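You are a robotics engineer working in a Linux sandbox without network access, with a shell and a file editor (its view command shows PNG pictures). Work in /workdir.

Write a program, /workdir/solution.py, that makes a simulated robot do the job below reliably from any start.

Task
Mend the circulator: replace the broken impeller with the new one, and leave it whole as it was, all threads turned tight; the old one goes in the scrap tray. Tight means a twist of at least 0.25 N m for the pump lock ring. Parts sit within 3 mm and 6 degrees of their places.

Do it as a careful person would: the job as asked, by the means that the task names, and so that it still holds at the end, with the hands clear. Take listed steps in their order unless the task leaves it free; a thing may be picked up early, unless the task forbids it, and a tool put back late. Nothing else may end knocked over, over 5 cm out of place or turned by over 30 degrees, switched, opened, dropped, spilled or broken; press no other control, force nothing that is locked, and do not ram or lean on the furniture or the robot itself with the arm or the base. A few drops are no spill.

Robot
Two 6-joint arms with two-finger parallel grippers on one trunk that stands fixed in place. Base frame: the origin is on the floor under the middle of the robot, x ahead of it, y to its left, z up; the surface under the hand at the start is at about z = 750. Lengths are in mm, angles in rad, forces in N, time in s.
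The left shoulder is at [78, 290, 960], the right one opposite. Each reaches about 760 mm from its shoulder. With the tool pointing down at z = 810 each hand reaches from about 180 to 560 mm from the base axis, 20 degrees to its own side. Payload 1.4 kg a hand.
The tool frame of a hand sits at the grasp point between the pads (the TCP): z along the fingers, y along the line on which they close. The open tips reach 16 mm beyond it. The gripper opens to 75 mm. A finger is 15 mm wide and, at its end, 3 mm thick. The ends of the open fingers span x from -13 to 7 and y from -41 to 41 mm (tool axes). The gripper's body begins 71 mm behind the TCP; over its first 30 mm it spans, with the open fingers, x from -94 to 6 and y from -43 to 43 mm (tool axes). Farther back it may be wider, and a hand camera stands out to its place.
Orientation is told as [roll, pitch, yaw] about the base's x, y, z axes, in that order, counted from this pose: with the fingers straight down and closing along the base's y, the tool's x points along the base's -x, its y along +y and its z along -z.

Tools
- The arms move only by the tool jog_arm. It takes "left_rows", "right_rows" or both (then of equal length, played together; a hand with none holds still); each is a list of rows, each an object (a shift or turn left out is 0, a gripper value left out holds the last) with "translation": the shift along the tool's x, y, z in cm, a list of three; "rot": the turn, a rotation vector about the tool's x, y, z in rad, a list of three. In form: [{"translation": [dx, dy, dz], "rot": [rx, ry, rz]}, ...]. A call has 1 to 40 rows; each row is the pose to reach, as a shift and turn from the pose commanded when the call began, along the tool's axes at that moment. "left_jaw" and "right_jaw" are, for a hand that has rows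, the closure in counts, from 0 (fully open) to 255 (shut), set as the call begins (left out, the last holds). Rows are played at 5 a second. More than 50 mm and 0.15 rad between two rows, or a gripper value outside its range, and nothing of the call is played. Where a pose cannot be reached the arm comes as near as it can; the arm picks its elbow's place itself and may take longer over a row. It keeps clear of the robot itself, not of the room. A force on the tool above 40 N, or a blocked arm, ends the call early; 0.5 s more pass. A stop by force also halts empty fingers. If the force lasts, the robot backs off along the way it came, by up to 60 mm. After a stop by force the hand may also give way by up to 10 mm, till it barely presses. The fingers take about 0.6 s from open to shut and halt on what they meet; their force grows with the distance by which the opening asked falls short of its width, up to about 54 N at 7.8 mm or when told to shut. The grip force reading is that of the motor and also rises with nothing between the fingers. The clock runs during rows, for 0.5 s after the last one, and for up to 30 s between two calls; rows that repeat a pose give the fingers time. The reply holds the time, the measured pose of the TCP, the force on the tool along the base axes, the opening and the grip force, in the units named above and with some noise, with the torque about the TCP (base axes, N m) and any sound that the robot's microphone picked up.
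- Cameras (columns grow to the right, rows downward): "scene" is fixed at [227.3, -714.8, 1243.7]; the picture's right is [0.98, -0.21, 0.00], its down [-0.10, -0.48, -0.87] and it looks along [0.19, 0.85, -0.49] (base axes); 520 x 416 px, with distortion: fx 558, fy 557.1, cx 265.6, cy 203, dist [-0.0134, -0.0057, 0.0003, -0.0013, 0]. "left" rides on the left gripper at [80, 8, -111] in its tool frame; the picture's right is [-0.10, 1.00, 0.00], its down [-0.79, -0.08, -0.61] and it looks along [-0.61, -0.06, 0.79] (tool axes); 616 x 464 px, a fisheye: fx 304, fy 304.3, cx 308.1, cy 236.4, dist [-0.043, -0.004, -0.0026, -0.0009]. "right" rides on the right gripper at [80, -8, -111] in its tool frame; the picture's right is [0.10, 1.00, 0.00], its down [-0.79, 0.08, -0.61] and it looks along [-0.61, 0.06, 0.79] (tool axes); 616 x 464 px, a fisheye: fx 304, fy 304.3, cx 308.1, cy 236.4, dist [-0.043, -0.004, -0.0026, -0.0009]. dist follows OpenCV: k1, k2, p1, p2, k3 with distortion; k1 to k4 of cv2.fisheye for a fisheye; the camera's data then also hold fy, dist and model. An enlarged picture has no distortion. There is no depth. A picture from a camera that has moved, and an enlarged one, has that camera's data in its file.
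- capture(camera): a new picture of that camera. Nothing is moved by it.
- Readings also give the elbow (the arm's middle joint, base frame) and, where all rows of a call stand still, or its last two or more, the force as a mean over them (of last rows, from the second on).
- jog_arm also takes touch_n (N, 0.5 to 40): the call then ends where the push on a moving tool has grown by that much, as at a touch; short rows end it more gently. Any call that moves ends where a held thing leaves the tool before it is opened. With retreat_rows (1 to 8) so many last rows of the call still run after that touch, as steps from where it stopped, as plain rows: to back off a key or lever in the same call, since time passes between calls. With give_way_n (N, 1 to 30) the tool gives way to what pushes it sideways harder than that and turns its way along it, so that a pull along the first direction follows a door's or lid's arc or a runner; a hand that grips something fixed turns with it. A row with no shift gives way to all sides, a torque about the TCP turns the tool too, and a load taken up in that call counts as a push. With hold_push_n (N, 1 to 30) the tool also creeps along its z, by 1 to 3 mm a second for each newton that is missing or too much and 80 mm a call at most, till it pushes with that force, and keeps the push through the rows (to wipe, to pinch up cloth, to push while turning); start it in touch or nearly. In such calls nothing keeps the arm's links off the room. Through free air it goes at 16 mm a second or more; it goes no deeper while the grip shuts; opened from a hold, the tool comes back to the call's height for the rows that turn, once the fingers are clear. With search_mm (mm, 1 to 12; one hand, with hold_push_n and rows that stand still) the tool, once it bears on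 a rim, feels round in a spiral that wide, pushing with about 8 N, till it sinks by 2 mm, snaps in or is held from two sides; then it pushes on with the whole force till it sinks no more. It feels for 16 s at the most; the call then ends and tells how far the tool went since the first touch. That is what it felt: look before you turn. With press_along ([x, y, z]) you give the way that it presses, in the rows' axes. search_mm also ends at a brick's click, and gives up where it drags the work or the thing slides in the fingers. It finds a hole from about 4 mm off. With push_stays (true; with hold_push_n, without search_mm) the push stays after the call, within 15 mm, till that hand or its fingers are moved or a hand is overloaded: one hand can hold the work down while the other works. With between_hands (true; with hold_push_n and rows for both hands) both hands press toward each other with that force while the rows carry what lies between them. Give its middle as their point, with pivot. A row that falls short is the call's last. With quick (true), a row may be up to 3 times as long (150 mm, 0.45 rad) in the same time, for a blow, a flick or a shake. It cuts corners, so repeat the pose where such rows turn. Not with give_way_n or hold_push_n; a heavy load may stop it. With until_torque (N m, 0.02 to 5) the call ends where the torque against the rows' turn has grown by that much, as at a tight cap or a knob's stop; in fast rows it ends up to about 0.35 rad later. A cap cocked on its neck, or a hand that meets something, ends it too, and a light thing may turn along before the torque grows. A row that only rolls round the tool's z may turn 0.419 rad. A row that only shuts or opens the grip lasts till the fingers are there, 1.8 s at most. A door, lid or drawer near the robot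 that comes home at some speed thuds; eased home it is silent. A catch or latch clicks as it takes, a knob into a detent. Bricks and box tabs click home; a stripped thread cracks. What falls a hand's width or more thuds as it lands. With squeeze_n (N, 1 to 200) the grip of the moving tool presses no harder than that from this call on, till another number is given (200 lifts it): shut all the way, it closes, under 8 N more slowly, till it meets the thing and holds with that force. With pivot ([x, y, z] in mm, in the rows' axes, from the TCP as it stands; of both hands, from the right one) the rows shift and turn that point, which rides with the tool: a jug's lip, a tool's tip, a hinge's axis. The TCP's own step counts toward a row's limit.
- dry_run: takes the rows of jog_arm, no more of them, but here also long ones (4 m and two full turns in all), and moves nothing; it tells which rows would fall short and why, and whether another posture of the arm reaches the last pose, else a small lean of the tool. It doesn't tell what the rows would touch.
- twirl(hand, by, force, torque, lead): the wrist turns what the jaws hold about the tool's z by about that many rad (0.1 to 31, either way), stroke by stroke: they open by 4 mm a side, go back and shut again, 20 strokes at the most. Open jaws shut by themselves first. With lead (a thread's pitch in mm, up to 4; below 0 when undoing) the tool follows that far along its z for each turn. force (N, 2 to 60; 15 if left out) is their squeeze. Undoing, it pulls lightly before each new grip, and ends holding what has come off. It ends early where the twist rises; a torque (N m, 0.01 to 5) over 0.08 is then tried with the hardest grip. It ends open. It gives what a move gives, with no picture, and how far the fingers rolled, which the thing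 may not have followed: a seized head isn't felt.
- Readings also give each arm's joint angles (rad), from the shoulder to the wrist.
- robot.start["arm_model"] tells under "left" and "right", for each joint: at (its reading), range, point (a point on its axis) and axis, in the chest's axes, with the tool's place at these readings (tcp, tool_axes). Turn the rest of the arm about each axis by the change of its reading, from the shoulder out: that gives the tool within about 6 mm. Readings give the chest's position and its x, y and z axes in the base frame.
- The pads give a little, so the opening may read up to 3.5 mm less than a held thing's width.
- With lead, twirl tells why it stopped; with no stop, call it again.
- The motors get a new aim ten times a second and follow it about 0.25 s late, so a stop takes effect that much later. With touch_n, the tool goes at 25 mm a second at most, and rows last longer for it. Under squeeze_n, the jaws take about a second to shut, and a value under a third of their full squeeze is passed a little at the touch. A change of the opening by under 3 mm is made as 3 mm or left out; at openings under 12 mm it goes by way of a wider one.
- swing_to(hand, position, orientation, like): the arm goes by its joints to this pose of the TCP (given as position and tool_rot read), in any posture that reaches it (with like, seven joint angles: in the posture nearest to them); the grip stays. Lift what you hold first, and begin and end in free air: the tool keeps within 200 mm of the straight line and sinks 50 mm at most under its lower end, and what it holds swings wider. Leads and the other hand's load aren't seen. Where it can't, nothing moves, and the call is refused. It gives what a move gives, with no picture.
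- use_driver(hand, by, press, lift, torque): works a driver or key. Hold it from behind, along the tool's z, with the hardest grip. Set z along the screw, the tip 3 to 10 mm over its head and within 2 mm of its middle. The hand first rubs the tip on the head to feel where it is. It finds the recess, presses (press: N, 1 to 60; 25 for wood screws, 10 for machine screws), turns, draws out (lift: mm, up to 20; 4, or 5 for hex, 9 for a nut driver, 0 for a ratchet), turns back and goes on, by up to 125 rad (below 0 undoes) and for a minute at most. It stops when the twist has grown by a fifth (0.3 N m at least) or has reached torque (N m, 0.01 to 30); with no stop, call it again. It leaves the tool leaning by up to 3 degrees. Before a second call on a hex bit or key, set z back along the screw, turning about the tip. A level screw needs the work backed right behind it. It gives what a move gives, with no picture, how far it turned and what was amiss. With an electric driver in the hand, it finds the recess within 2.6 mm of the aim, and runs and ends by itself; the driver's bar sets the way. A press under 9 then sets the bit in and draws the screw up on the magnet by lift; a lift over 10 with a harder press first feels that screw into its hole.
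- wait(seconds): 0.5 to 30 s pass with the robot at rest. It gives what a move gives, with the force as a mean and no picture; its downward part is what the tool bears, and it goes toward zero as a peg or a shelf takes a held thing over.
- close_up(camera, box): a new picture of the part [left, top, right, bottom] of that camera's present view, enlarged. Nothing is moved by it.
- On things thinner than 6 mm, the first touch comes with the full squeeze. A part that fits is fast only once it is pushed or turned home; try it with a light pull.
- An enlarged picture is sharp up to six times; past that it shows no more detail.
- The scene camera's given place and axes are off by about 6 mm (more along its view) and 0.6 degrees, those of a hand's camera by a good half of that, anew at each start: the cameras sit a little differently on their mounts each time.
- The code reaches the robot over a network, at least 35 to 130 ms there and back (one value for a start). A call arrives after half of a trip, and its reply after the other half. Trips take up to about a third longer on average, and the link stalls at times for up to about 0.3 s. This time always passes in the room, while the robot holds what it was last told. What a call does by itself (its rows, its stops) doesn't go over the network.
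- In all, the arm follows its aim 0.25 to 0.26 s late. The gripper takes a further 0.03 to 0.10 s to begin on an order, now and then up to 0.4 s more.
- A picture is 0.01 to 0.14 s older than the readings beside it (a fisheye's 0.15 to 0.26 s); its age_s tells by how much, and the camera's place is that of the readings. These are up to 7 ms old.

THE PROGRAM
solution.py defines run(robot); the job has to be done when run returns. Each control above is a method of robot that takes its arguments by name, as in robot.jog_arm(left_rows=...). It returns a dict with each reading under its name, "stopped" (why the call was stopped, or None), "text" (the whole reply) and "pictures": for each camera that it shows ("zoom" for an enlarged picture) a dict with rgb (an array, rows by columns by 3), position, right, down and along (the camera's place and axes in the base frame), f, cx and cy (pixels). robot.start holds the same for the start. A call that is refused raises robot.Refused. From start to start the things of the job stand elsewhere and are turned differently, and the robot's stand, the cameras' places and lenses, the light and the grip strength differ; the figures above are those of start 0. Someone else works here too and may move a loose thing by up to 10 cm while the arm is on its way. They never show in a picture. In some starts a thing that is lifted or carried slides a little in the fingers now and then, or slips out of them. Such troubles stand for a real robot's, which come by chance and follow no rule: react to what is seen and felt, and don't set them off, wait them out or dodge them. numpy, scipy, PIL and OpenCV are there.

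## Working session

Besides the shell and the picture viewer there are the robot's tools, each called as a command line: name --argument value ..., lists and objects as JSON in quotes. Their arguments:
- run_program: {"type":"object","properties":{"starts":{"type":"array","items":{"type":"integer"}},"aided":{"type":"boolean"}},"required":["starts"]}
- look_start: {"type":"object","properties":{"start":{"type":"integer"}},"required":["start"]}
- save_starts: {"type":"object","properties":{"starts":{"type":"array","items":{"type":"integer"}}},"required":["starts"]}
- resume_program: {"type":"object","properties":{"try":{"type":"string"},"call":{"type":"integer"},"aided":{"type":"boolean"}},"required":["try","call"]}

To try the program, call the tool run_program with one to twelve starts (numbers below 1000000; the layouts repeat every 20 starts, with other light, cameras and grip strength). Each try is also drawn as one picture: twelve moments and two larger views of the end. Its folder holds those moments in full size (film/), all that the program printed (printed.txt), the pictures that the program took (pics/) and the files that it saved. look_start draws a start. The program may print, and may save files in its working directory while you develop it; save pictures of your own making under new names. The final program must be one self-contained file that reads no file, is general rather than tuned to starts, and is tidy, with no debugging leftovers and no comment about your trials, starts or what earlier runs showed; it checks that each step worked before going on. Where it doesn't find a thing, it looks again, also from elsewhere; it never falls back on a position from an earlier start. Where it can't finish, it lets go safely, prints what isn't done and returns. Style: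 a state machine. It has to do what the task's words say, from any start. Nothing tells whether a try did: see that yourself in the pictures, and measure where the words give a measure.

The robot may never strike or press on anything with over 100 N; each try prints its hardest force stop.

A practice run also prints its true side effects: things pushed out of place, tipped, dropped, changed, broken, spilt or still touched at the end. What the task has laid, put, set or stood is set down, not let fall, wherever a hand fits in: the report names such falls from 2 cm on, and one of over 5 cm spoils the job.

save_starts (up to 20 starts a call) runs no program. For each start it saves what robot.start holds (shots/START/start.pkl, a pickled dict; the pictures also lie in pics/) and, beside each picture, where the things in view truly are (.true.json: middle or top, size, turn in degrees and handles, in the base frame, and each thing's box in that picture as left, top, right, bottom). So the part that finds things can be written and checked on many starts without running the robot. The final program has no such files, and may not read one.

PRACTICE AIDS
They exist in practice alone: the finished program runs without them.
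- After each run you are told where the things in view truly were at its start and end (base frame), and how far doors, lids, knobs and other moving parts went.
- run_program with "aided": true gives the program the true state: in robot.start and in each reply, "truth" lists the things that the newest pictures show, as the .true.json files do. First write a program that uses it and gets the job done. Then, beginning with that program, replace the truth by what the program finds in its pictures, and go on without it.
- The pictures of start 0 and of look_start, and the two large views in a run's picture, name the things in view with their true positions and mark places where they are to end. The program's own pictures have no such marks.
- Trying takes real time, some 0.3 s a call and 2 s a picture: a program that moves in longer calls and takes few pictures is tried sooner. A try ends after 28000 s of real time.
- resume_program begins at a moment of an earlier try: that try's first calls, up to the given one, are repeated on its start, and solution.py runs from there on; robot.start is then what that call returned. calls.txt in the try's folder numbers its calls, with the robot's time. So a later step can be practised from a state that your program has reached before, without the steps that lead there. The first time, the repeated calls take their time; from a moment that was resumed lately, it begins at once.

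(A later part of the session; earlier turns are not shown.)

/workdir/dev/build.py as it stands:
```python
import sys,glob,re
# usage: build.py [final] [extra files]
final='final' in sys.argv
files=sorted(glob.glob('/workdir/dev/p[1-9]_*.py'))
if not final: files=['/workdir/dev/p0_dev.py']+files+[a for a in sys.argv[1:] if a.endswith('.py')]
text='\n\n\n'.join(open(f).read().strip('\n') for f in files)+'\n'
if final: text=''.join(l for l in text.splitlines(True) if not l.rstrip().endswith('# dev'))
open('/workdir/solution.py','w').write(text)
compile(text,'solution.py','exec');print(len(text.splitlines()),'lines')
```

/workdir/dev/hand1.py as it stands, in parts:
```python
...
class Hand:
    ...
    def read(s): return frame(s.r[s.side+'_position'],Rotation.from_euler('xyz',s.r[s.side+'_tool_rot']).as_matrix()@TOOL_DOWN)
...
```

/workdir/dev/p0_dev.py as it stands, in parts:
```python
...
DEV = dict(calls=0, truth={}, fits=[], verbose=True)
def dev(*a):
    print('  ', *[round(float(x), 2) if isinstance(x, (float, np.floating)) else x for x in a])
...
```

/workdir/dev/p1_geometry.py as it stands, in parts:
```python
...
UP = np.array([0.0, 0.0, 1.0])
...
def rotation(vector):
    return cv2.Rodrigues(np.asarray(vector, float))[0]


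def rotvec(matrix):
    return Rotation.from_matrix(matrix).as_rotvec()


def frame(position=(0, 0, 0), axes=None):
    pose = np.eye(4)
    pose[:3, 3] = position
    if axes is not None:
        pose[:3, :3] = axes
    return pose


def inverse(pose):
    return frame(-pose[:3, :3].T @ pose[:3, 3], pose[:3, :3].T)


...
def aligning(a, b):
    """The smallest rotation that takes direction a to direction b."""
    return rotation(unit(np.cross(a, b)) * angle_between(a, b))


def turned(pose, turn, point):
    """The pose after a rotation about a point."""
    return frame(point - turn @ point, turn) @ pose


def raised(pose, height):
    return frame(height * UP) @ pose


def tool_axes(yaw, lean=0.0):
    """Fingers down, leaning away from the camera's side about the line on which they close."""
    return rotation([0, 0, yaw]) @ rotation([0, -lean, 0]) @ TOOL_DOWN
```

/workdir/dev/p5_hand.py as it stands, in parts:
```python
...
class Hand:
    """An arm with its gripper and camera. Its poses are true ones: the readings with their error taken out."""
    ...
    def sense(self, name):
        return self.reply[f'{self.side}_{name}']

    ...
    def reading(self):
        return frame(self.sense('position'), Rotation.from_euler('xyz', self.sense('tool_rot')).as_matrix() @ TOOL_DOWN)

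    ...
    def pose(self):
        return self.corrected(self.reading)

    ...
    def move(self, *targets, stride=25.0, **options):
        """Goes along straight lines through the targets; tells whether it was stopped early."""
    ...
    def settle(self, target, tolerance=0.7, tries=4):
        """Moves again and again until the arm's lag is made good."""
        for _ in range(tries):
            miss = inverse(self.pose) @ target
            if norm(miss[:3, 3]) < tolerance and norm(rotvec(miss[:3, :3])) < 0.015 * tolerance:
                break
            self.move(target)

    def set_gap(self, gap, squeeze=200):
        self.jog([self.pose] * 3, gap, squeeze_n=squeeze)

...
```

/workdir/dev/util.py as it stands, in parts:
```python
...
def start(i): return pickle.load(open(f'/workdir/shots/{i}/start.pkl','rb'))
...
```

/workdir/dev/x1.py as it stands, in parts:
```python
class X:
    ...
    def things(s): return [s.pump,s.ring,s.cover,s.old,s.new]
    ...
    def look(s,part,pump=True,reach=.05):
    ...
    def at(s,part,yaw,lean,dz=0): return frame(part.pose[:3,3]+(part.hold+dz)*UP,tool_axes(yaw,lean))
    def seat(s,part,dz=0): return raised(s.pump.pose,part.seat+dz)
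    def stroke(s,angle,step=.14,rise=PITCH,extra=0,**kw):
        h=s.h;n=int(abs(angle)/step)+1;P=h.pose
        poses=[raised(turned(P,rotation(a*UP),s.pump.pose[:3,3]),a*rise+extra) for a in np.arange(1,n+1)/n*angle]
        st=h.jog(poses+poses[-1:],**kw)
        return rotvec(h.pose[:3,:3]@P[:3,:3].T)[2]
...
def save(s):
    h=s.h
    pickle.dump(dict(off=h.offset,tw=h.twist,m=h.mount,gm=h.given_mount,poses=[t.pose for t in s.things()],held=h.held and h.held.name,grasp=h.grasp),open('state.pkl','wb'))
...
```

run_program --starts '[4]' --aided true

```text
start 4: the program ran to its end; ended at 161 s after 98 calls; force stops 0; side effects: dp ring is still touched; picture: runs/011_start4/film.png
truly, at the start (base frame, mm): circulator motor middle [373.0, 4.0, 792.0], turned -97.0 degrees; new impeller middle [374.0, 192.0, 772.0], turned -93.0 degrees; pump cover middle [373.0, 4.0, 841.0], turned -97.0 degrees; pump lock ring middle [373.0, 4.0, 828.0], turned -97.0 degrees; scrap top [420.0, -193.0, 754.0], turned -82.0 degrees; impeller board middle [374.0, 192.0, 755.0], turned -93.0 degrees; scrap tray middle [420.0, -193.0, 764.0], turned -82.0 degrees; circulator leaflet middle [632.0, 67.0, 883.0], turned -88.0 degrees
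truly, at the end (base frame, mm): circulator motor middle [373.0, 4.0, 792.0], turned -97.0 degrees; new impeller middle [374.0, 192.0, 772.0], turned -93.0 degrees; pump cover middle [374.0, 3.0, 841.0], turned -96.0 degrees; pump lock ring middle [376.0, 2.0, 873.0], turned -59.0 degrees; scrap top [420.0, -193.0, 754.0], turned -82.0 degrees; impeller board middle [374.0, 192.0, 755.0], turned -93.0 degrees; scrap tray middle [420.0, -193.0, 764.0], turned -82.0 degrees; circulator leaflet middle [632.0, 67.0, 883.0], turned -88.0 degrees
truly, parts that move: pizza box left lid wing turns from 90 (shut) to 0 (open) degrees: 0 at the start, 0 to 0 on the way, 0 at the end
, -93.0, 0), ('pump cover', [373.0, 4.0, 841.0], -98.0, 0), ('pump lock ring', [373.0, 4.0, 835.0], 177.0, 0), ('roken impeller', [373.0, 4.0, 828.0], -97.0, 0)]
      t148 l 17 {} at [377.59   6.09 846.17] miss [4.8 1.  3.6] [-0.  -0.6  0.9] F [-0.5, 0.5, -1.1] T [-0.02, -0.02, -0.01] gap 75.0 lee 0.51
      t149 l 2 {} at [373.4    6.2  844.06] miss [ 0.5  2.3 -0.9] [ 0.5  0.1 -0.2] F [0.9, -0.8, 0.6] T [-0.01, 0.0, 0.03] gap 75.0 lee 0.51
      t150 l 2 {} at [372.89   3.39 844.15] miss [-0.  -0.5 -0.8] [ 0.1 -0.2 -0.2] F [0.3, -0.1, -0.5] T [-0.02, 0.01, 0.03] gap 75.0 lee 0.51
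      t151 l 2 {} at [372.39   3.8  844.22] miss [-0.5 -0.1 -0.8] [0.1 0.1 0.2] F [0.6, 1.0, 0.4] T [0.01, -0.01, -0.02] gap 75.0 lee 0.51
      t152 l 2 {} at [372.78   3.6  845.61] miss [-0.1 -0.3  0.6] [-0.1  0.  -0.2] F [0.3, -1.4, -0.8] T [0.02, -0.01, 0.02] gap 75.0 lee 0.51
      t153 l 3 {'squeeze_n': 200, 'left_jaw': 255} at [371.37   3.21 845.56] miss [-1.4 -0.4 -0. ] [-0.   0.4  0.2] F [0.9, -1.1, -0.6] T [-0.01, 0.0, -0.03] gap 58.4 lee 0.51
      t158 l 17 {} at [374.     3.69 849.23] miss [-0.6  0.5  2.8] [-0.3 -0.3 -0.4] F [-1.7, 1.0, 0.0] T [-0.01, 0.0, -0.01] gap 58.4 lee 0.34
   total 19.73
      t158 l 2 {} at [374.6    2.99 851.23] miss [ 0.6 -0.7 -2. ] [0. 0. 0.] F [-0.5, -0.1, -0.1] T [-0.01, 0.0, -0.06] gap 58.4 lee 0.34
   look pump 27 0.99 371 [0.05 0.05 0.13 0.   0.   0.  ] changed [-0.92 -0.59  0.04] [ 0.05  0.05 -0.11]
   look lock ring 28 0.96 152 [0.16 0.11 0.19 0.   0.   0.08] rel pump [ 1.73 -1.19 83.74] axis [-0.6  -0.31] in tool [ 2.56 -0.4  17.38]
      truth [('rculator motor', [373.0, 4.0, 792.0], -97.0, 0), ('new impeller', [374.0, 192.0, 772.0], -93.0, 0), ('pump cover', [374.0, 3.0, 841.0], -96.0, 0), ('pump lock ring', [375.0, 3.0, 841.0], -60.0, 0), ('roken impeller', [373.0, 4.0, 828.0], -97.0, 0)]
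      t160 l 3 {} at [374.     1.41 883.26] miss [ 0.3 -1.  -3. ] [0.2 0.3 0.2] F [-1.0, 0.5, -0.3] T [0.0, -0.01, -0.01] gap 58.4 lee 0.33
   look pump 29 0.97 419 [0.06 0.05 0.16 0.   0.   0.  ] changed [ 0.06 -0.59 -0.38] [ 0.38 -0.31  0.11]
   look lock ring 30 0.89 161 [0.17 0.12 0.2  0.   0.   0.08] rel pump [  2.19  -2.86 115.27] axis [-0.62 -0.89] in tool [ 2.75 -0.62 17.43]
      truth [('rculator motor', [373.0, 4.0, 792.0], -97.0, 0), ('new impeller', [374.0, 192.0, 772.0], -93.0, 0), ('pump cover', [374.0, 3.0, 841.0], -96.0, 0), ('pump lock ring', [376.0, 2.0, 873.0], -59.0, 0), ('roken impeller', [373.0, 4.0, 828.0], -97.0, 0)]
```

```bash
cd /workdir; grep -v "truth \[" runs/011_start4/printed.txt | cut -c1-210 | sed 's/left_jaw/jaw/;s/squeeze_n/sq/' | head -75; grep "look lock\|total" runs/011_start4/printed.txt | cut -c1-170
```

```text
      t3 r 10 {} at [ 229.1 -332.8 1001. ] miss [-0.9 -2.8  1. ] [-0.4  0.   0. ] F [1.2, -0.2, 0.8] T [-0.05, 0.02, -0.01] gap 75.0 lee 0.11
      t5 l 8 {} at [280.  250.8 899.6] miss [ 0.   0.8 -0.4] [ 0.2 -0.1 -0.2] F [0.5, -0.2, -0.1] T [0.01, -0.03, -0.01] gap 75.0 lee 0.54
   calibrate left 0.96 [ 7.15  0.78 -2.73]
      t8 l 12 {} at [374.6   6.  890.5] miss [1.6 2.  2.8] [-0.1  0.1  0.6] F [-0.8, 0.9, -0.6] T [0.04, 0.0, 0.02] gap 75.0 lee 0.46
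   look pump 1 0.95 428 [0.05 0.04 0.13 0.   0.   0.  ] changed [ 1.08  1.02 -0.4 ] [ 1.41 -2.1  -0.22]
   look lock ring 2 0.91 153 [0.13 0.08 0.21 0.01 0.01 0.08] rel pump [-0.04 -0.01 70.47] axis [-0.07  0.27] in tool [11.52 -6.51 68.48]
      t10 l 2 {} at [372.67   1.34 867.29] miss [-0.3 -2.6 -0.7] [-0.2 -0.2 -0.1] F [-0.2, -0.4, -0.2] T [0.0, 0.0, 0.01] gap 75.0 lee 0.48
      t11 l 2 {} at [372.47   2.94 866.19] miss [-0.5 -1.  -1.8] [ 0.  -0.  -0.1] F [1.4, 0.6, 0.0] T [0.01, 0.02, 0.05] gap 75.0 lee 0.48
      t12 l 2 {} at [372.97   4.55 866.09] miss [ 0.   0.6 -1.9] [ 0.2  0.1 -0.1] F [0.2, -0.6, -0.2] T [0.01, -0.02, 0.0] gap 75.0 lee 0.48
      t13 l 2 {} at [372.27   5.45 866.99] miss [-0.7  1.5 -1. ] [ 0.4  0.2 -0. ] F [-0.1, -0.9, 0.2] T [0.04, 0.0, -0.03] gap 75.0 lee 0.48
   look pump 3 0.96 438 [0.05 0.04 0.13 0.   0.   0.  ] changed [-0.82 -0.83 -0.23] [ 0.   -0.07 -0.23]
   look lock ring 4 0.91 146 [0.14 0.09 0.2  0.01 0.01 0.08] rel pump [-0.1   0.06 70.59] axis [-0.03  0.33] in tool [ 7.85  1.16 45.51]
      t15 l 3 {} at [374.34   2.1  843.88] miss [ 1.4 -2.   5.8] [-0.4 -0.6 -0.3] F [-0.9, 0.2, 0.6] T [0.0, 0.03, 0.0] gap 75.0 lee 0.51
      t16 l 2 {} at [372.74   4.51 837.52] miss [-0.2  0.4 -0.6] [-0.2  0.   0.1] F [0.4, 0.2, 0.0] T [0.01, 0.01, -0.04] gap 75.0 lee 0.51
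      t17 l 2 {} at [372.04   4.92 836.91] miss [-0.9  0.9 -1.2] [0.  0.3 0.1] F [-0.1, 1.2, 0.2] T [0.02, 0.01, 0.01] gap 75.0 lee 0.51
      t18 l 2 {} at [372.74   3.71 838.11] miss [-0.2 -0.4  0. ] [-0.   0.2  0.1] F [-0.5, 0.4, -0.4] T [-0.02, -0.02, 0.01] gap 75.0 lee 0.51
   look pump 5 0.99 438 [0.05 0.05 0.13 0.   0.   0.  ] changed [0.53 0.77 0.14] [-0.03 -0.04  0.12]
   look lock ring 6 0.91 145 [0.16 0.1  0.18 0.01 0.01 0.08] rel pump [-0.11  0.2  70.68] axis [-0.14  0.3 ] in tool [ 3.37 -0.41 17.25]
      t20 l 3 {'sq': 200, 'jaw': 255} at [372.17   3.79 838.22] miss [-1.1 -0.7 -0. ] [-0.   0.3 -0.2] F [-1.0, -0.2, 0.3] T [0.0, -0.19, 0.0] gap 58.6 lee 0.51
      t22 l 4 {} at [372.58   4.19 838.23] miss [ 0.4  0.4 -0. ] [ 0.2 -0.1 -1.7] F [-0.4, 1.3, 0.3] T [-0.1, 0.1, -0.19] gap 58.6 lee 0.51
      t23 l 4 {} at [372.57   4.19 838.2 ] miss [ 0.   0.  -0.1] [0.  0.  0.3] F [0.1, 1.3, -0.1] T [-0.12, 0.18, -0.13] gap 58.6 lee 0.51
      t24 l 4 {} at [373.07   4.4  838.28] miss [0.5 0.2 0.1] [-0.  -0.1  0.8] F [0.3, -0.5, 0.3] T [-0.09, 0.09, -0.07] gap 58.4 lee 0.51
      t26 l 4 {} at [372.87   4.   838.13] miss [-0.2 -0.4 -0.2] [-0.   0.1  0.2] F [-1.0, 2.0, 0.0] T [-0.11, 0.1, -0.08] gap 58.6 lee 0.51
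      t27 l 4 {} at [372.76   3.9  838.21] miss [-0.1 -0.1  0.1] [-0.   0.  -0.2] F [-0.2, 1.1, -1.0] T [-0.16, 0.12, -0.03] gap 58.6 lee 0.51
      t29 l 4 {} at [372.96   3.9  838.2 ] miss [ 0.2  0.  -0. ] [-0.1 -0.2  0.4] F [1.2, 0.6, 1.9] T [-0.08, 0.19, 0.02] gap 58.6 lee 0.51
      t32 l 15 {} at [373.06   5.98 838.91] miss [-0.  2. -0.] [ 0.1 -0.   0.1] F [-3.4, 2.1, -1.3] T [-0.56, -0.58, -0.05] gap 58.4 lee 0.34
   total 2.2
      t34 l 3 {'sq': 200, 'jaw': 0} at [373.56   6.18 839.11] miss [0.5 0.2 0.2] [-0.  0. -0.] F [-0.6, 1.4, 0.1] T [0.04, -0.01, 0.03] gap 75.0 lee 0.34
   look pump 7 0.99 361 [0.05 0.05 0.13 0.   0.   0.  ] changed [-0.77 -1.6   0.55] [ 0.37  0.28 -0.35]
   look lock ring 8 0.97 143 [0.15 0.1  0.17 0.01 0.01 0.08] rel pump [-0.11 -0.19 71.52] axis [-0.25 -0.14] in tool [ 4.23 -0.53 17.64]
      t38 l 17 {} at [375.52   1.65 839.6 ] miss [ 1.9 -2.2 -0. ] [ 0.2 -0.4  0.6] F [-0.6, -0.1, 0.5] T [-0.01, -0.02, 0.01] gap 75.0 lee 0.51
      t40 l 2 {} at [370.12   4.68 835.63] miss [-2.8  0.9 -3.4] [ 0.3  0.3 -0.1] F [-1.3, 1.1, 0.1] T [0.01, -0.02, -0.02] gap 75.0 lee 0.52
      t40 l 2 {} at [373.61   2.87 840.12] miss [ 0.7 -0.9  1.1] [-0.1  0.1 -0.1] F [0.3, 0.0, -0.1] T [0.0, -0.04, 0.05] gap 75.0 lee 0.51
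      t42 l 2 {} at [372.91   3.87 839.31] miss [0.  0.1 0.3] [-0.   0.2 -0.1] F [-0.8, 0.6, 0.0] T [0.0, 0.0, -0.03] gap 75.0 lee 0.52
      t43 l 3 {'sq': 200, 'jaw': 255} at [371.6    3.37 839.2 ] miss [-1.3 -0.5 -0.1] [-0.3 -0.1 -0. ] F [2.1, -0.7, 1.8] T [0.03, 0.26, -0.06] gap 58.2 lee 0.52
      t47 l 17 {} at [372.69   3.68 839.76] miss [-1.6  0.4 -0.3] [ 0.   0.2 -0.7] F [-3.5, 3.7, -0.4] T [-0.49, -0.57, -0.07] gap 58.0 lee 0.34
   total 4.39
      t48 l 2 {} at [373.2    4.58 840.05] miss [ 0.5  0.9 -3.7] [0.1 0.1 0.3] F [-4.1, 1.8, -2.8] T [-0.4, -0.52, -0.08] gap 58.0 lee 0.34
   look pump 9 1.0 361 [0.05 0.05 0.12 0.   0.   0.  ] changed [-1.23 -1.02 -0.86] [-0.11 -0.31 -0.22]
   look lock ring 10 0.93 124 [0.17 0.12 0.21 0.01 0.01 0.08] rel pump [-0.08 -0.23 72.49] axis [-0.16 -0.25] in tool [ 2.71 -0.62 16.5 ]
      t50 l 2 {} at [372.17   3.56 839.21] miss [ 0.2 -0.  -0.5] [ 0.1 -0.1 -0. ] F [-3.1, 1.8, -1.4] T [-0.45, -0.58, -0.04] gap 58.0 lee 0.34
      t51 l 3 {'sq': 200, 'jaw': 0} at [373.76   2.65 843.11] miss [ 1.6 -0.9  3.9] [-0.2 -0.1  0.1] F [-0.2, -0.3, 0.2] T [-0.01, 0.03, -0.03] gap 75.0 lee 0.34
   look pump 11 1.0 364 [0.05 0.05 0.13 0.   0.   0.  ] changed [0.19 0.23 0.54] [0.08 0.4  0.02]
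   look lock ring 12 0.92 146 [0.15 0.1  0.17 0.01 0.01 0.08] rel pump [-0.03 -0.15 72.39] axis [-0.19 -0.23] in tool [ 4.    1.4  20.88]
      t56 l 17 {} at [372.84   5.06 844.44] miss [1.3 1.2 0.8] [ 0.2 -0.2  0.5] F [0.8, -0.1, 0.1] T [-0.01, -0.01, 0.01] gap 75.0 lee 0.52
      t57 l 2 {} at [373.64   3.45 843.36] miss [ 0.7 -0.4  3.5] [-0.2 -0.5 -0.2] F [-0.1, 1.2, -0.4] T [0.01, -0.01, -0.01] gap 75.0 lee 0.52
      t58 l 2 {} at [373.94   3.35 840.75] miss [ 1.  -0.5  0.9] [-0.1 -0.4 -0.1] F [0.5, -0.9, 1.1] T [0.0, 0.01, -0.01] gap 75.0 lee 0.52
      t59 l 2 {} at [372.46   4.58 837.92] miss [-0.5  0.7 -2. ] [ 0.3  0.3 -0. ] F [0.3, 0.6, -0.5] T [0.05, -0.01, 0.02] gap 75.0 lee 0.51
      t60 l 2 {} at [372.44   3.89 838.29] miss [-0.5  0.  -1.6] [ 0.1  0.5 -0.1] F [0.1, -0.2, 0.7] T [0.01, -0.02, 0.02] gap 75.0 lee 0.51
      t61 l 3 {'sq': 200, 'jaw': 255} at [370.93   3.61 838.2 ] miss [-1.5 -0.3 -0.1] [-0.4  0.6 -0.1] F [0.3, -0.3, -0.2] T [0.08, -0.05, 0.03] gap 58.4 lee 0.51
      t65 l 17 {} at [371.93   3.05 838.85] miss [-2.6  0.5 -0.2] [ 0.1  0.1 -0.4] F [-3.2, 1.0, 0.0] T [-0.32, -0.49, 0.0] gap 58.4 lee 0.34
   total 6.58
      t67 l 3 {'sq': 200, 'jaw': 0} at [374.22   1.23 840.58] miss [ 2.3 -1.8  1.7] [-0.2 -0.5  0.3] F [-1.0, -0.3, 1.3] T [0.0, -0.02, 0.01] gap 75.0 lee 0.33
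   look pump 13 1.0 358 [0.05 0.05 0.13 0.   0.   0.  ] changed [0.46 0.58 0.36] [ 0.01 -0.01  0.13]
   look lock ring 14 0.94 150 [0.15 0.1  0.16 0.01 0.01 0.08] rel pump [ 0.01 -0.07 73.19] axis [-0.29 -0.29] in tool [ 2.64  2.99 17.51]
      t71 l 17 {} at [373.13   5.87 840.78] miss [ 2.9  1.9 -0.2] [ 0.1 -0.7  0.5] F [-0.5, 0.8, -0.3] T [-0.03, 0.0, -0.03] gap 75.0 lee 0.52
      t72 l 2 {} at [371.75   4.06 840.44] miss [-1.3  0.1 -0.3] [-0.2  0.4  0.1] F [-0.8, 0.6, -0.5] T [0.01, -0.03, 0.02] gap 75.0 lee 0.52
      t74 l 2 {} at [372.45   3.65 840.46] miss [-0.6 -0.3 -0.2] [-0.   0.2 -0.3] F [-0.7, 1.1, -0.3] T [-0.02, -0.03, 0.01] gap 75.0 lee 0.51
      t75 l 3 {'sq': 200, 'jaw': 255} at [370.44   3.17 840.58] miss [-2.  -0.5  0.1] [-0.1  0.7  0.1] F [1.0, 1.2, 0.3] T [-0.1, 0.2, -0.02] gap 57.8 lee 0.51
      t79 l 17 {} at [372.28   2.73 841.2 ] miss [-2.9  0.3 -0.3] [ 0.1  0.2 -0.5] F [-2.4, 3.5, 0.0] T [-0.62, -0.55, -0.02] gap 57.8 lee 0.34
   total 8.77
      t80 l 3 {'sq': 200, 'jaw': 0} at [374.47   2.11 840.92] miss [ 2.2 -0.6 -0.3] [-0.3 -0.5 -0.1] F [-0.5, -0.1, 0.5] T [-0.01, 0.02, 0.0] gap 74.8 lee 0.34
   look pump 15 1.0 358 [0.05 0.05 0.13 0.   0.   0.  ] changed [-0.34  0.06 -0.16] [ 0.03  0.03 -0.02]
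   look lock ring 16 0.97 154 [0.15 0.1  0.16 0.   0.01 0.08] rel pump [-0.09 -0.21 74.16] axis [-0.25 -0.18] in tool [ 2.59  2.27 16.37]
      t85 l 17 {} at [374.71   4.23 841.88] miss [3.9 0.1 1.1] [ 0.3 -0.6  0.5] F [-0.2, 0.2, -0.1] T [0.01, -0.01, 0.02] gap 74.8 lee 0.50
      t86 l 2 {} at [371.53   4.31 838.65] miss [-1.4  0.5 -3. ] [ 0.5  0.4 -0.3] F [0.2, -1.6, 0.2] T [0.0, -0.01, -0.03] gap 74.8 lee 0.51
      t87 l 2 {} at [372.71   3.3  841.44] miss [-0.2 -0.5 -0.2] [-0.2 -0.2  0.1] F [0.0, -1.0, -0.4] T [-0.01, 0.01, 0.02] gap 74.8 lee 0.52
      t89 l 3 {'sq': 200, 'jaw': 255} at [370.6    3.53 841.86] miss [-2.1  0.2  0.4] [-0.1  0.7  0. ] F [0.2, 0.5, 0.0] T [-0.01, 0.03, -0.01] gap 58.6 lee 0.52
      t93 l 17 {} at [372.66   4.3  842.19] miss [-2.1  2.  -0.5] [ 0.2 -0.  -0.7] F [-3.1, 2.4, -0.7] T [-0.35, -0.6, -0.02] gap 58.6 lee 0.34
   total 10.96
      t94 l 3 {'sq': 200, 'jaw': 0} at [374.15   3.28 842.51] miss [ 1.5 -1.   0.3] [-0.2 -0.4  0.5] F [-0.2, 0.4, -0.2] T [0.0, 0.0, -0.02] gap 75.0 lee 0.33
   look pump 17 1.0 360 [0.06 0.05 0.13 0.   0.   0.  ] changed [-0.23 -0.69 -0.22] [-0.01 -0.   -0.15]
   look lock ring 18 0.96 153 [0.15 0.1  0.16 0.   0.01 0.08] rel pump [-0.   -0.18 74.99] axis [-0.29 -0.12] in tool [ 2.99  1.74 17.02]
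      t99 l 17 {} at [375.5    3.74 845.53] miss [ 4.2 -0.3  3.2] [ 0.  -0.5  0.5] F [-0.2, 0.4, -0.3] T [0.02, -0.06, 0.01] gap 75.0 lee 0.51
      t100 l 2 {} at [373.12   2.72 842.48] miss [ 0.1 -1.1 -0. ] [-0.4  0.  -0.1] F [-0.5, 0.2, -1.3] T [0.01, -0.01, -0.02] gap 75.0 lee 0.51
   look lock ring 2 0.91 153 [0.13 0.08 0.21 0.01 0.01 0.08] rel pump [-0.04 -0.01 70.47] axis [-0.07  0.27] in tool [11.52 -6.51 68.48]
   look lock ring 4 0.91 146 [0.14 0.09 0.2  0.01 0.01 0.08] rel pump [-0.1   0.06 70.59] axis [-0.03  0.33] in tool [ 7.85  1.16 45.51]
   look lock ring 6 0.91 145 [0.16 0.1  0.18 0.01 0.01 0.08] rel pump [-0.11  0.2  70.68] axis [-0.14  0.3 ] in tool [ 3.37 -0.41 17.25]
   total 2.2
   look lock ring 8 0.97 143 [0.15 0.1  0.17 0.01 0.01 0.08] rel pump [-0.11 -0.19 71.52] axis [-0.25 -0.14] in tool [ 4.23 -0.53 17.64]
   total 4.39
   look lock ring 10 0.93 124 [0.17 0.12 0.21 0.01 0.01 0.08] rel pump [-0.08 -0.23 72.49] axis [-0.16 -0.25] in tool [ 2.71 -0.62 16.5 ]
   look lock ring 12 0.92 146 [0.15 0.1  0.17 0.01 0.01 0.08] rel pump [-0.03 -0.15 72.39] axis [-0.19 -0.23] in tool [ 4.    1.4  20.88]
   total 6.58
   look lock ring 14 0.94 150 [0.15 0.1  0.16 0.01 0.01 0.08] rel pump [ 0.01 -0.07 73.19] axis [-0.29 -0.29] in tool [ 2.64  2.99 17.51]
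   total 8.77
   look lock ring 16 0.97 154 [0.15 0.1  0.16 0.   0.01 0.08] rel pump [-0.09 -0.21 74.16] axis [-0.25 -0.18] in tool [ 2.59  2.27 16.37]
   total 10.96
   look lock ring 18 0.96 153 [0.15 0.1  0.16 0.   0.01 0.08] rel pump [-0.   -0.18 74.99] axis [-0.29 -0.12] in tool [ 2.99  1.74 17.02]
   total 13.15
   look lock ring 20 0.98 157 [0.15 0.1  0.16 0.01 0.01 0.08] rel pump [-0.14 -0.17 75.87] axis [-0.22 -0.18] in tool [ 1.72 -0.41 16.92]
   total 15.35
   look lock ring 22 0.96 156 [0.15 0.1  0.17 0.   0.01 0.08] rel pump [-0.02 -0.15 76.65] axis [-0.27 -0.22] in tool [ 2.69  2.34 18.76]
   total 17.54
   look lock ring 24 0.97 134 [0.17 0.12 0.2  0.01 0.01 0.08] rel pump [-0.11 -0.23 77.62] axis [-0.23 -0.35] in tool [ 2.39 -0.82 14.59]
   look lock ring 26 0.96 156 [0.15 0.11 0.17 0.   0.   0.08] rel pump [-0.08 -0.13 77.49] axis [-0.37 -0.29] in tool [ 2.03 -0.19 15.  ]
   total 19.73
   look lock ring 28 0.96 152 [0.16 0.11 0.19 0.   0.   0.08] rel pump [ 1.73 -1.19 83.74] axis [-0.6  -0.31] in tool [ 2.56 -0.4  17.38]
   look lock ring 30 0.89 161 [0.17 0.12 0.2  0.   0.   0.08] rel pump [  2.19  -2.86 115.27] axis [-0.62 -0.89] in tool [ 2.75 -0.62 17.43]
```

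```bash
cd /workdir; cat > dev/x2.py <<'EOF'
def run(robot):
    DEV['verbose']=False
    h=Hand(robot,'left');r=Hand(robot,'right');LOG=[]
    cmd=[h.reading]
    def step(d,rv=(0,0,0),n=1,hold=1,tag=''):
        c=cmd[0];D=[inverse(c)@frame(c[:3,3]+np.array(d)*k/n,rotation(np.array(rv)*k/n)@c[:3,:3]) for k in range(1,n+1)]
        D+=D[-1:]*hold
        h.reply=robot.jog_arm(left_rows=[{'translation':(s[:3,3]/10).tolist(),'rot':rotvec(s[:3,:3]).tolist()} for s in D])
        cmd[0]=c@D[-1];rec(f'{tag} {d} {rv} n{n} h{hold}')
    def rec(tag):
        LOG.append((tag,cmd[0],h.reading,h.sense('joint angles'),h.reply['t']))
        print('%-40s'%tag,'t',h.reply['t'],'lag',h.reading[:3,3]-cmd[0][:3,3],np.degrees(rotvec(h.reading[:3,:3]@cmd[0][:3,:3].T)),'p',h.reading[:3,3])
    def wait(t): h.reply=robot.wait(seconds=t);rec('wait %g'%t)
    r.move(frame([230,-330,1000],tool_axes(0)))
    step((100,-130,-70),(0,-.2,.2),n=8);wait(.5);wait(1);wait(3)
    step((0,0,-30),n=2);wait(.5);wait(1);step((0,0,0),hold=2)
    for k in range(3): step((0,0,-2))
    for k in range(5): step((0,0,2))
    wait(1)
    for k in range(4): step((1.5,0,0))
    for k in range(5): step((-1.5,0,0))
    for k in range(4): step((0,1.5,0))
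    for k in range(5): step((0,-1.5,0))
    step((0,0,30),n=2);wait(1);step((0,0,-30),n=10,hold=4);wait(1)
    step((0,0,0),(0,0,-1.2),n=10);wait(1);step((0,0,0),(0,0,1.2),n=10,hold=6);wait(1)
    pickle.dump(LOG,open('log.pkl','wb'))
EOF
python3 dev/build.py dev/x2.py
```

```text
599 lines
```

run_program --starts '[4]'

```text
start 4: the program ran to its end; ended at 63 s after 44 calls; force stops 0; side effects: none; picture: runs/012_start4/film.png
truly, at the start (base frame, mm): circulator motor middle [373.0, 4.0, 792.0], turned -97.0 degrees; new impeller middle [374.0, 192.0, 772.0], turned -93.0 degrees; pump cover middle [373.0, 4.0, 841.0], turned -97.0 degrees; pump lock ring middle [373.0, 4.0, 828.0], turned -97.0 degrees; scrap top [420.0, -193.0, 754.0], turned -82.0 degrees; impeller board middle [374.0, 192.0, 755.0], turned -93.0 degrees; scrap tray middle [420.0, -193.0, 764.0], turned -82.0 degrees; circulator leaflet middle [632.0, 67.0, 883.0], turned -88.0 degrees
truly, at the end (base frame, mm): circulator motor middle [373.0, 4.0, 792.0], turned -97.0 degrees; new impeller middle [374.0, 192.0, 772.0], turned -93.0 degrees; pump cover middle [373.0, 4.0, 841.0], turned -97.0 degrees; pump lock ring middle [373.0, 4.0, 828.0], turned -97.0 degrees; scrap top [420.0, -193.0, 754.0], turned -82.0 degrees; scrap tray middle [420.0, -193.0, 764.0], turned -82.0 degrees; circulator leaflet middle [632.0, 67.0, 883.0], turned -88.0 degrees; impeller board middle [374.0, 192.0, 755.0], turned -93.0 degrees
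0.8 lag [-0.4 -0.6  1.6] [-0.23 -0.06  0.15] p [414.4  -6.  889.1]
 (-1.5, 0, 0) (0, 0, 0) n1 h1            t 31.8 lag [-0.6 -0.5  0. ] [-0.02  0.04  0.02] p [412.7  -5.9 887.5]
 (-1.5, 0, 0) (0, 0, 0) n1 h1            t 32.8 lag [-0.  -0.3 -1.1] [0.02 0.16 0.03] p [411.8  -5.7 886.4]
 (-1.5, 0, 0) (0, 0, 0) n1 h1            t 33.9 lag [ 0.5 -0.1 -1.9] [0.1  0.3  0.06] p [410.8  -5.5 885.6]
 (-1.5, 0, 0) (0, 0, 0) n1 h1            t 34.9 lag [ 0.5  0.6 -2.4] [0.19 0.43 0.02] p [409.3  -4.8 885.1]
 (-1.5, 0, 0) (0, 0, 0) n1 h1            t 35.9 lag [ 1.8  0.3 -2.4] [0.19 0.43 0.02] p [409.1  -5.1 885.1]
 (0, 1.5, 0) (0, 0, 0) n1 h1             t 37.0 lag [-0.1  1.  -1.8] [0.25 0.44 0.03] p [407.2  -2.9 885.7]
 (0, 1.5, 0) (0, 0, 0) n1 h1             t 38.0 lag [-0.1 -0.5 -1.8] [0.25 0.44 0.03] p [407.2  -2.9 885.7]
 (0, 1.5, 0) (0, 0, 0) n1 h1             t 39.2 lag [-1.  -1.  -0.8] [0.19 0.43 0.02] p [406.3  -1.9 886.7]
 (0, 1.5, 0) (0, 0, 0) n1 h1             t 40.3 lag [-1.1 -0.8 -1.8] [0.19 0.43 0.13] p [406.2  -0.2 885.7]
 (0, -1.5, 0) (0, 0, 0) n1 h1            t 41.3 lag [-1.8  0.3 -2. ] [0.19 0.43 0.02] p [405.5  -0.6 885.5]
 (0, -1.5, 0) (0, 0, 0) n1 h1            t 42.3 lag [0.1 0.1 1.4] [-0.08  0.08  0.01] p [407.4  -2.3 888.9]
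 (0, -1.5, 0) (0, 0, 0) n1 h1            t 43.4 lag [-0.   0.1  1.4] [-0.19  0.06  0.1 ] p [407.3  -3.8 888.9]
 (0, -1.5, 0) (0, 0, 0) n1 h1            t 44.4 lag [ 0.1 -0.2  2.3] [-0.19  0.06  0.1 ] p [407.4  -5.6 889.8]
 (0, -1.5, 0) (0, 0, 0) n1 h1            t 45.4 lag [-0.4   0.09  1.9 ] [-0.24 -0.01  0.04] p [406.9  -6.8 889.4]
 (0, 0, 30) (0, 0, 0) n2 h1              t 46.6 lag [ 0.27  0.64 -0.47] [-0.13  0.01  0.06] p [407.6  -6.2 916.5]
wait 1                                   t 48.3 lag [ 0.17  0.64 -0.77] [-0.09  0.14  0.07] p [407.5  -6.2 916.2]
 (0, 0, -30) (0, 0, 0) n10 h4            t 51.7 lag [ 0.45 -0.72  2.86] [-0.29 -0.02  0.03] p [407.7  -7.7 891.4]
wait 1                                   t 53.3 lag [ 0.45 -0.72  2.76] [-0.29 -0.02  0.03] p [407.7  -7.7 891.3]
 (0, 0, 0) (0, 0, -1.2) n10 h1           t 56.2 lag [1.95 0.98 1.36] [-0.21 -0.45  0.41] p [409.2  -6.  889.9]
wait 1                                   t 57.8 lag [1.95 0.98 1.36] [-0.21 -0.45  0.41] p [409.2  -6.  889.9]
 (0, 0, 0) (0, 0, 1.2) n10 h6            t 61.7 lag [-0.05 -0.42 -2.84] [ 0.05  0.19 -0.34] p [407.2  -7.4 885.7]
wait 1                                   t 63.3 lag [ 0.05 -0.42 -2.84] [ 0.05  0.19 -0.34] p [407.3  -7.4 885.7]
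```

```bash
cd /workdir; cat runs/012_start4/printed.txt
```

```text
 (100, -130, -70) (0, -0.2, 0.2) n8 h1   t 5.1 lag [-0.1  0.2  1.5] [-0.24 -0.01  0.04] p [408.7  -5.2 915. ]
wait 0.5                                 t 6.2 lag [-0.1  0.1  1.5] [-0.24 -0.01  0.04] p [408.7  -5.3 915. ]
wait 1                                   t 7.8 lag [-0.1  0.1  1.6] [-0.24 -0.01  0.04] p [408.7  -5.3 915.1]
wait 3                                   t 11.5 lag [-0.1  0.1  1.6] [-0.21 -0.12  0.04] p [408.7  -5.3 915.1]
 (0, 0, -30) (0, 0, 0) n2 h1             t 12.7 lag [0.6 0.3 3.4] [-0.14  0.07  0.12] p [409.4  -5.1 886.9]
wait 0.5                                 t 13.8 lag [0.6 0.3 3.5] [-0.14  0.07  0.12] p [409.4  -5.1 887. ]
wait 1                                   t 15.5 lag [0.6 0.3 3.5] [-0.14  0.07  0.12] p [409.4  -5.1 887. ]
 (0, 0, 0) (0, 0, 0) n1 h2               t 16.7 lag [0.6 0.2 3.5] [-0.14  0.07  0.12] p [409.4  -5.2 887. ]
 (0, 0, -2) (0, 0, 0) n1 h1              t 17.7 lag [ 0.5 -0.5  3.7] [-0.23 -0.06  0.04] p [409.3  -5.9 885.2]
 (0, 0, -2) (0, 0, 0) n1 h1              t 18.8 lag [-0.2  0.   1.8] [-0.18  0.    0.1 ] p [408.6  -5.4 881.3]
 (0, 0, -2) (0, 0, 0) n1 h1              t 19.8 lag [-0.5  0.4  2. ] [-0.09  0.14  0.13] p [408.3  -5.  879.5]
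 (0, 0, 2) (0, 0, 0) n1 h1               t 20.9 lag [-0.4  0.5  1. ] [-0.09  0.14  0.13] p [408.4  -4.9 880.5]
 (0, 0, 2) (0, 0, 0) n1 h1               t 21.9 lag [ 0.3 -0.   0.8] [-0.18  0.    0.1 ] p [409.1  -5.4 882.3]
 (0, 0, 2) (0, 0, 0) n1 h1               t 22.9 lag [-0.1 -0.  -0.2] [-0.09  0.14  0.13] p [408.7  -5.4 883.3]
 (0, 0, 2) (0, 0, 0) n1 h1               t 24.0 lag [-0.5  0.4 -1.4] [0.02 0.16 0.03] p [408.3  -5.  884.1]
 (0, 0, 2) (0, 0, 0) n1 h1               t 25.0 lag [-1.   0.7 -1.7] [0.1  0.3  0.06] p [407.8  -4.7 885.8]
wait 1                                   t 26.6 lag [-0.9  0.7 -1.6] [0.1  0.3  0.06] p [407.9  -4.7 885.9]
 (1.5, 0, 0) (0, 0, 0) n1 h1             t 27.7 lag [-1.2 -0.3  0.6] [-0.09  0.14  0.07] p [409.1  -5.7 888.1]
 (1.5, 0, 0) (0, 0, 0) n1 h1             t 28.7 lag [-2.2  0.2  0.5] [-0.09  0.14  0.18] p [409.6  -5.2 888. ]
 (1.5, 0, 0) (0, 0, 0) n1 h1             t 29.7 lag [-0.7 -0.6  1.1] [-0.23 -0.06  0.15] p [412.6  -6.  888.6]
 (1.5, 0, 0) (0, 0, 0) n1 h1             t 30.8 lag [-0.4 -0.6  1.6] [-0.23 -0.06  0.15] p [414.4  -6.  889.1]
 (-1.5, 0, 0) (0, 0, 0) n1 h1            t 31.8 lag [-0.6 -0.5  0. ] [-0.02  0.04  0.02] p [412.7  -5.9 887.5]
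 (-1.5, 0, 0) (0, 0, 0) n1 h1            t 32.8 lag [-0.  -0.3 -1.1] [0.02 0.16 0.03] p [411.8  -5.7 886.4]
 (-1.5, 0, 0) (0, 0, 0) n1 h1            t 33.9 lag [ 0.5 -0.1 -1.9] [0.1  0.3  0.06] p [410.8  -5.5 885.6]
 (-1.5, 0, 0) (0, 0, 0) n1 h1            t 34.9 lag [ 0.5  0.6 -2.4] [0.19 0.43 0.02] p [409.3  -4.8 885.1]
 (-1.5, 0, 0) (0, 0, 0) n1 h1            t 35.9 lag [ 1.8  0.3 -2.4] [0.19 0.43 0.02] p [409.1  -5.1 885.1]
 (0, 1.5, 0) (0, 0, 0) n1 h1             t 37.0 lag [-0.1  1.  -1.8] [0.25 0.44 0.03] p [407.2  -2.9 885.7]
 (0, 1.5, 0) (0, 0, 0) n1 h1             t 38.0 lag [-0.1 -0.5 -1.8] [0.25 0.44 0.03] p [407.2  -2.9 885.7]
 (0, 1.5, 0) (0, 0, 0) n1 h1             t 39.2 lag [-1.  -1.  -0.8] [0.19 0.43 0.02] p [406.3  -1.9 886.7]
 (0, 1.5, 0) (0, 0, 0) n1 h1             t 40.3 lag [-1.1 -0.8 -1.8] [0.19 0.43 0.13] p [406.2  -0.2 885.7]
 (0, -1.5, 0) (0, 0, 0) n1 h1            t 41.3 lag [-1.8  0.3 -2. ] [0.19 0.43 0.02] p [405.5  -0.6 885.5]
 (0, -1.5, 0) (0, 0, 0) n1 h1            t 42.3 lag [0.1 0.1 1.4] [-0.08  0.08  0.01] p [407.4  -2.3 888.9]
 (0, -1.5, 0) (0, 0, 0) n1 h1            t 43.4 lag [-0.   0.1  1.4] [-0.19  0.06  0.1 ] p [407.3  -3.8 888.9]
 (0, -1.5, 0) (0, 0, 0) n1 h1            t 44.4 lag [ 0.1 -0.2  2.3] [-0.19  0.06  0.1 ] p [407.4  -5.6 889.8]
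 (0, -1.5, 0) (0, 0, 0) n1 h1            t 45.4 lag [-0.4   0.09  1.9 ] [-0.24 -0.01  0.04] p [406.9  -6.8 889.4]
 (0, 0, 30) (0, 0, 0) n2 h1              t 46.6 lag [ 0.27  0.64 -0.47] [-0.13  0.01  0.06] p [407.6  -6.2 916.5]
wait 1                                   t 48.3 lag [ 0.17  0.64 -0.77] [-0.09  0.14  0.07] p [407.5  -6.2 916.2]
 (0, 0, -30) (0, 0, 0) n10 h4            t 51.7 lag [ 0.45 -0.72  2.86] [-0.29 -0.02  0.03] p [407.7  -7.7 891.4]
wait 1                                   t 53.3 lag [ 0.45 -0.72  2.76] [-0.29 -0.02  0.03] p [407.7  -7.7 891.3]
 (0, 0, 0) (0, 0, -1.2) n10 h1           t 56.2 lag [1.95 0.98 1.36] [-0.21 -0.45  0.41] p [409.2  -6.  889.9]
wait 1                                   t 57.8 lag [1.95 0.98 1.36] [-0.21 -0.45  0.41] p [409.2  -6.  889.9]
 (0, 0, 0) (0, 0, 1.2) n10 h6            t 61.7 lag [-0.05 -0.42 -2.84] [ 0.05  0.19 -0.34] p [407.2  -7.4 885.7]
wait 1                                   t 63.3 lag [ 0.05 -0.42 -2.84] [ 0.05  0.19 -0.34] p [407.3  -7.4 885.7]
```

```bash
cd /workdir; python3 - <<'EOF'
import base64
s=open('dev/x1.py').read()
s=s[:s.index('def run(robot)')]
s+='''
def restore(robot,blob):
    import base64
    d=pickle.loads(base64.b64decode(blob))
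    if 'arm_model' not in robot.start: print('no arm model',robot.start.keys())
    if 'left' not in robot.start.get('pictures',{}) or robot.start['pictures']['left'].get('model')!='fisheye' or 1:
        robot.start['pictures']={k:robot.capture(camera=k)['pictures'][k] for k in ('left','right')}
    if 'left_position' not in robot.start: robot.start.update({k:v for k,v in robot.wait(seconds=.5).items() if k!='pictures'})
    s=X(robot);h=s.h
    h.offset,h.twist,h.mount,h.given_mount,h.grasp=d['off'],d['tw'],d['m'],d['gm'],d['grasp']
    for t,p in zip(s.things(),d['poses']):
        t.pose=p
        if t.name==d['held']: h.held=t
    return s
'''
open('dev/x0.py','w').write(s)
blob=base64.b64encode(open('runs/011_start4/state.pkl','rb').read())
open('dev/x3.py','w').write('BLOB=%r\n'%blob+'''
def run(robot):
    s=restore(robot,BLOB);h=s.h;ring=s.ring;lean=.2;y0,y1=-1.2,1.0
    def over(dz):
        P=h.pose@h.grasp
        return raised(frame(s.seat(ring)[:3,3]-P[:3,3])@turned(h.pose,aligning(P[:3,2],UP),P[:3,3]),dz)
    h.move(over(28));h.move(over(20));s.look(ring);h.move(over(16));h.move(over(14));s.look(ring)
    h.move(over(10),stride=2,touch_n=4);s.look(ring)
    h.move(over(4),stride=2,touch_n=4);s.look(ring)
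    total=0
    for k in range(12):
        if k: h.set_gap(0)
        near=ring.pose[2,3]-750-70.5<1.2
        a=s.stroke(y0-y1,step=.06 if near else .14,until_torque=.3);total+=a;dev('total',total)
        stopped=h.reply['stopped']
        if k==0 or stopped: s.look(ring)
        if stopped:
            h.reply=robot.wait(seconds=1);dev(h.sense('torque'))
            for j in range(4): total+=s.stroke(-.03,.015);dev('total',total)
        h.set_gap(75);h.held=None;s.look(ring)
        if stopped: break
        s.stroke(y1-y0,rise=0);h.settle(s.at(ring,y1,lean,2),2,2)
    h.move(raised(h.pose,50));s.look(ring)
    save(s)
''')
EOF
python3 dev/build.py dev/x0.py dev/x3.py; tail -2 runs/011_start4/calls.txt
```

```text
664 lines
97 160.3 s jog_arm
98 160.4 s close_up
```

resume_program --try "runs/011_start4" --call 97 --aided true

```text
start 4: the program ran to its end; ended at 291 s after 74 calls; force stops 0; side effects: none; picture: runs/013_start4/film.png
truly, at the start (base frame, mm): circulator motor middle [373.0, 4.0, 792.0], turned -97.0 degrees; new impeller middle [374.0, 192.0, 772.0], turned -93.0 degrees; pump cover middle [373.0, 4.0, 841.0], turned -97.0 degrees; pump lock ring middle [373.0, 4.0, 828.0], turned -97.0 degrees; scrap top [420.0, -193.0, 754.0], turned -82.0 degrees; impeller board middle [374.0, 192.0, 755.0], turned -93.0 degrees; scrap tray middle [420.0, -193.0, 764.0], turned -82.0 degrees; circulator leaflet middle [632.0, 67.0, 883.0], turned -88.0 degrees
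truly, at the end (base frame, mm): circulator motor middle [373.0, 4.0, 792.0], turned -97.0 degrees; new impeller middle [374.0, 192.0, 772.0], turned -93.0 degrees; pump cover middle [374.0, 3.0, 841.0], turned -97.0 degrees; pump lock ring middle [373.0, 4.0, 828.0], turned -68.0 degrees; broken impeller middle [373.0, 4.0, 828.0], turned -97.0 degrees; scrap top [420.0, -193.0, 754.0], turned -82.0 degrees; impeller board middle [374.0, 192.0, 755.0], turned -93.0 degrees; scrap tray middle [420.0, -193.0, 764.0], turned -82.0 degrees; circulator leaflet middle [632.0, 67.0, 883.0], turned -88.0 degrees
truly, parts that move: pizza box left lid wing turns from 90 (shut) to 0 (open) degrees: 0 at the start, 0 to 0 on the way, 0 at the end
asured one
   total -18.95
   look pump 27 1.0 399 [0.04 0.06 0.11 0.   0.   0.  ] changed [-0.56 -0.22  0.19] [ 0.16  0.19 -0.11]
   look lock ring 28 0.91 125 [0.16 0.09 0.19 0.   0.   0.08] rel pump [ 0.    0.03 70.69] axis [-0.21  0.06] in tool [ 3.45 -0.18 19.08]
      truth [('rculator motor', [373.0, 4.0, 792.0], -97.0, 0), ('new impeller', [374.0, 192.0, 772.0], -93.0, 0), ('pump cover', [374.0, 3.0, 841.0], -96.0, 0), ('pump lock ring', [373.0, 4.0, 828.0], -65.0, 0), ('roken impeller', [373.0, 4.0, 828.0], -97.0, 0)]
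   [0.02, 0.01, -0.03]
      t283 l 4 {} at [372.38   3.88 839.97] miss [-0.2 -0.2  0. ] [-0.  -0.   1.5] F [0.4, 0.1, 0.0] T [0.06, 0.0, 0.14] gap 58.4 lee 0.50
   total -18.96
      t284 l 4 {} at [372.38   3.97 839.97] miss [0.  0.1 0. ] [0.  0.  1.1] F [-0.1, -0.7, 0.0] T [0.11, -0.02, 0.27] gap 58.4 lee 0.50
   total -18.97
      t286 l 4 {} at [372.18   3.68 839.96] miss [-0.2 -0.3  0. ] [-0.   0.2  0.3] F [-1.0, -1.3, 0.4] T [0.23, -0.12, 0.34] gap 58.4 lee 0.50
   total -18.99
      t287 l 4 {} at [371.88   2.88 839.68] miss [-0.3 -0.8 -0.3] [0.  0.  0.3] F [-3.4, 2.2, 0.1] T [0.12, -0.2, 0.35] gap 58.4 lee 0.50
   total -19.02
      t288 l 3 {'squeeze_n': 200, 'left_jaw': 0} at [372.99   4.17 840.4 ] miss [1.1 1.3 0.7] [ 0.  -0.  -2.3] F [-1.0, 0.3, 0.0] T [0.02, 0.01, 0.03] gap 75.0 lee 0.50
   look pump 29 0.98 422 [0.05 0.06 0.11 0.   0.   0.  ] changed [0.01 0.29 0.22] [-0.04 -0.09  0.14]
   look lock ring 30 0.95 152 [0.15 0.06 0.16 0.   0.   0.08] rel pump [-0.01  0.05 70.58] axis [-0.25  0.13] in tool [ 3.66 -0.6  19.7 ]
      truth [('rculator motor', [373.0, 4.0, 792.0], -97.0, 0), ('new impeller', [374.0, 192.0, 772.0], -93.0, 0), ('pump cover', [374.0, 3.0, 841.0], -97.0, 0), ('pump lock ring', [373.0, 4.0, 828.0], -68.0, 0), ('roken impeller', [373.0, 4.0, 828.0], -97.0, 0)]
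      t291 l 4 {} at [372.1    5.66 887.02] miss [-0.9  1.2 -3.6] [ 0.2  0.2 -0.4] F [-0.2, -0.1, 0.1] T [0.0, -0.07, -0.01] gap 75.0 lee 0.44
   look pump 31 0.96 432 [0.04 0.05 0.12 0.   0.   0.  ] changed [ 0.03 -0.31 -0.01] [ 0.03 -0.01  0.04]
   look lock ring 32 0.94 156 [0.14 0.07 0.2  0.01 0.   0.08] rel pump [-0.14  0.08 70.69] axis [-0.11  0.08] in tool [11.14 -1.72 65.37]
      truth [('rculator motor', [373.0, 4.0, 792.0], -97.0, 0), ('new impeller', [374.0, 192.0, 772.0], -93.0, 0), ('pump cover', [374.0, 3.0, 841.0], -97.0, 0), ('pump lock ring', [373.0, 4.0, 828.0], -68.0, 0), ('roken impeller', [373.0, 4.0, 828.0], -97.0, 0)]
```

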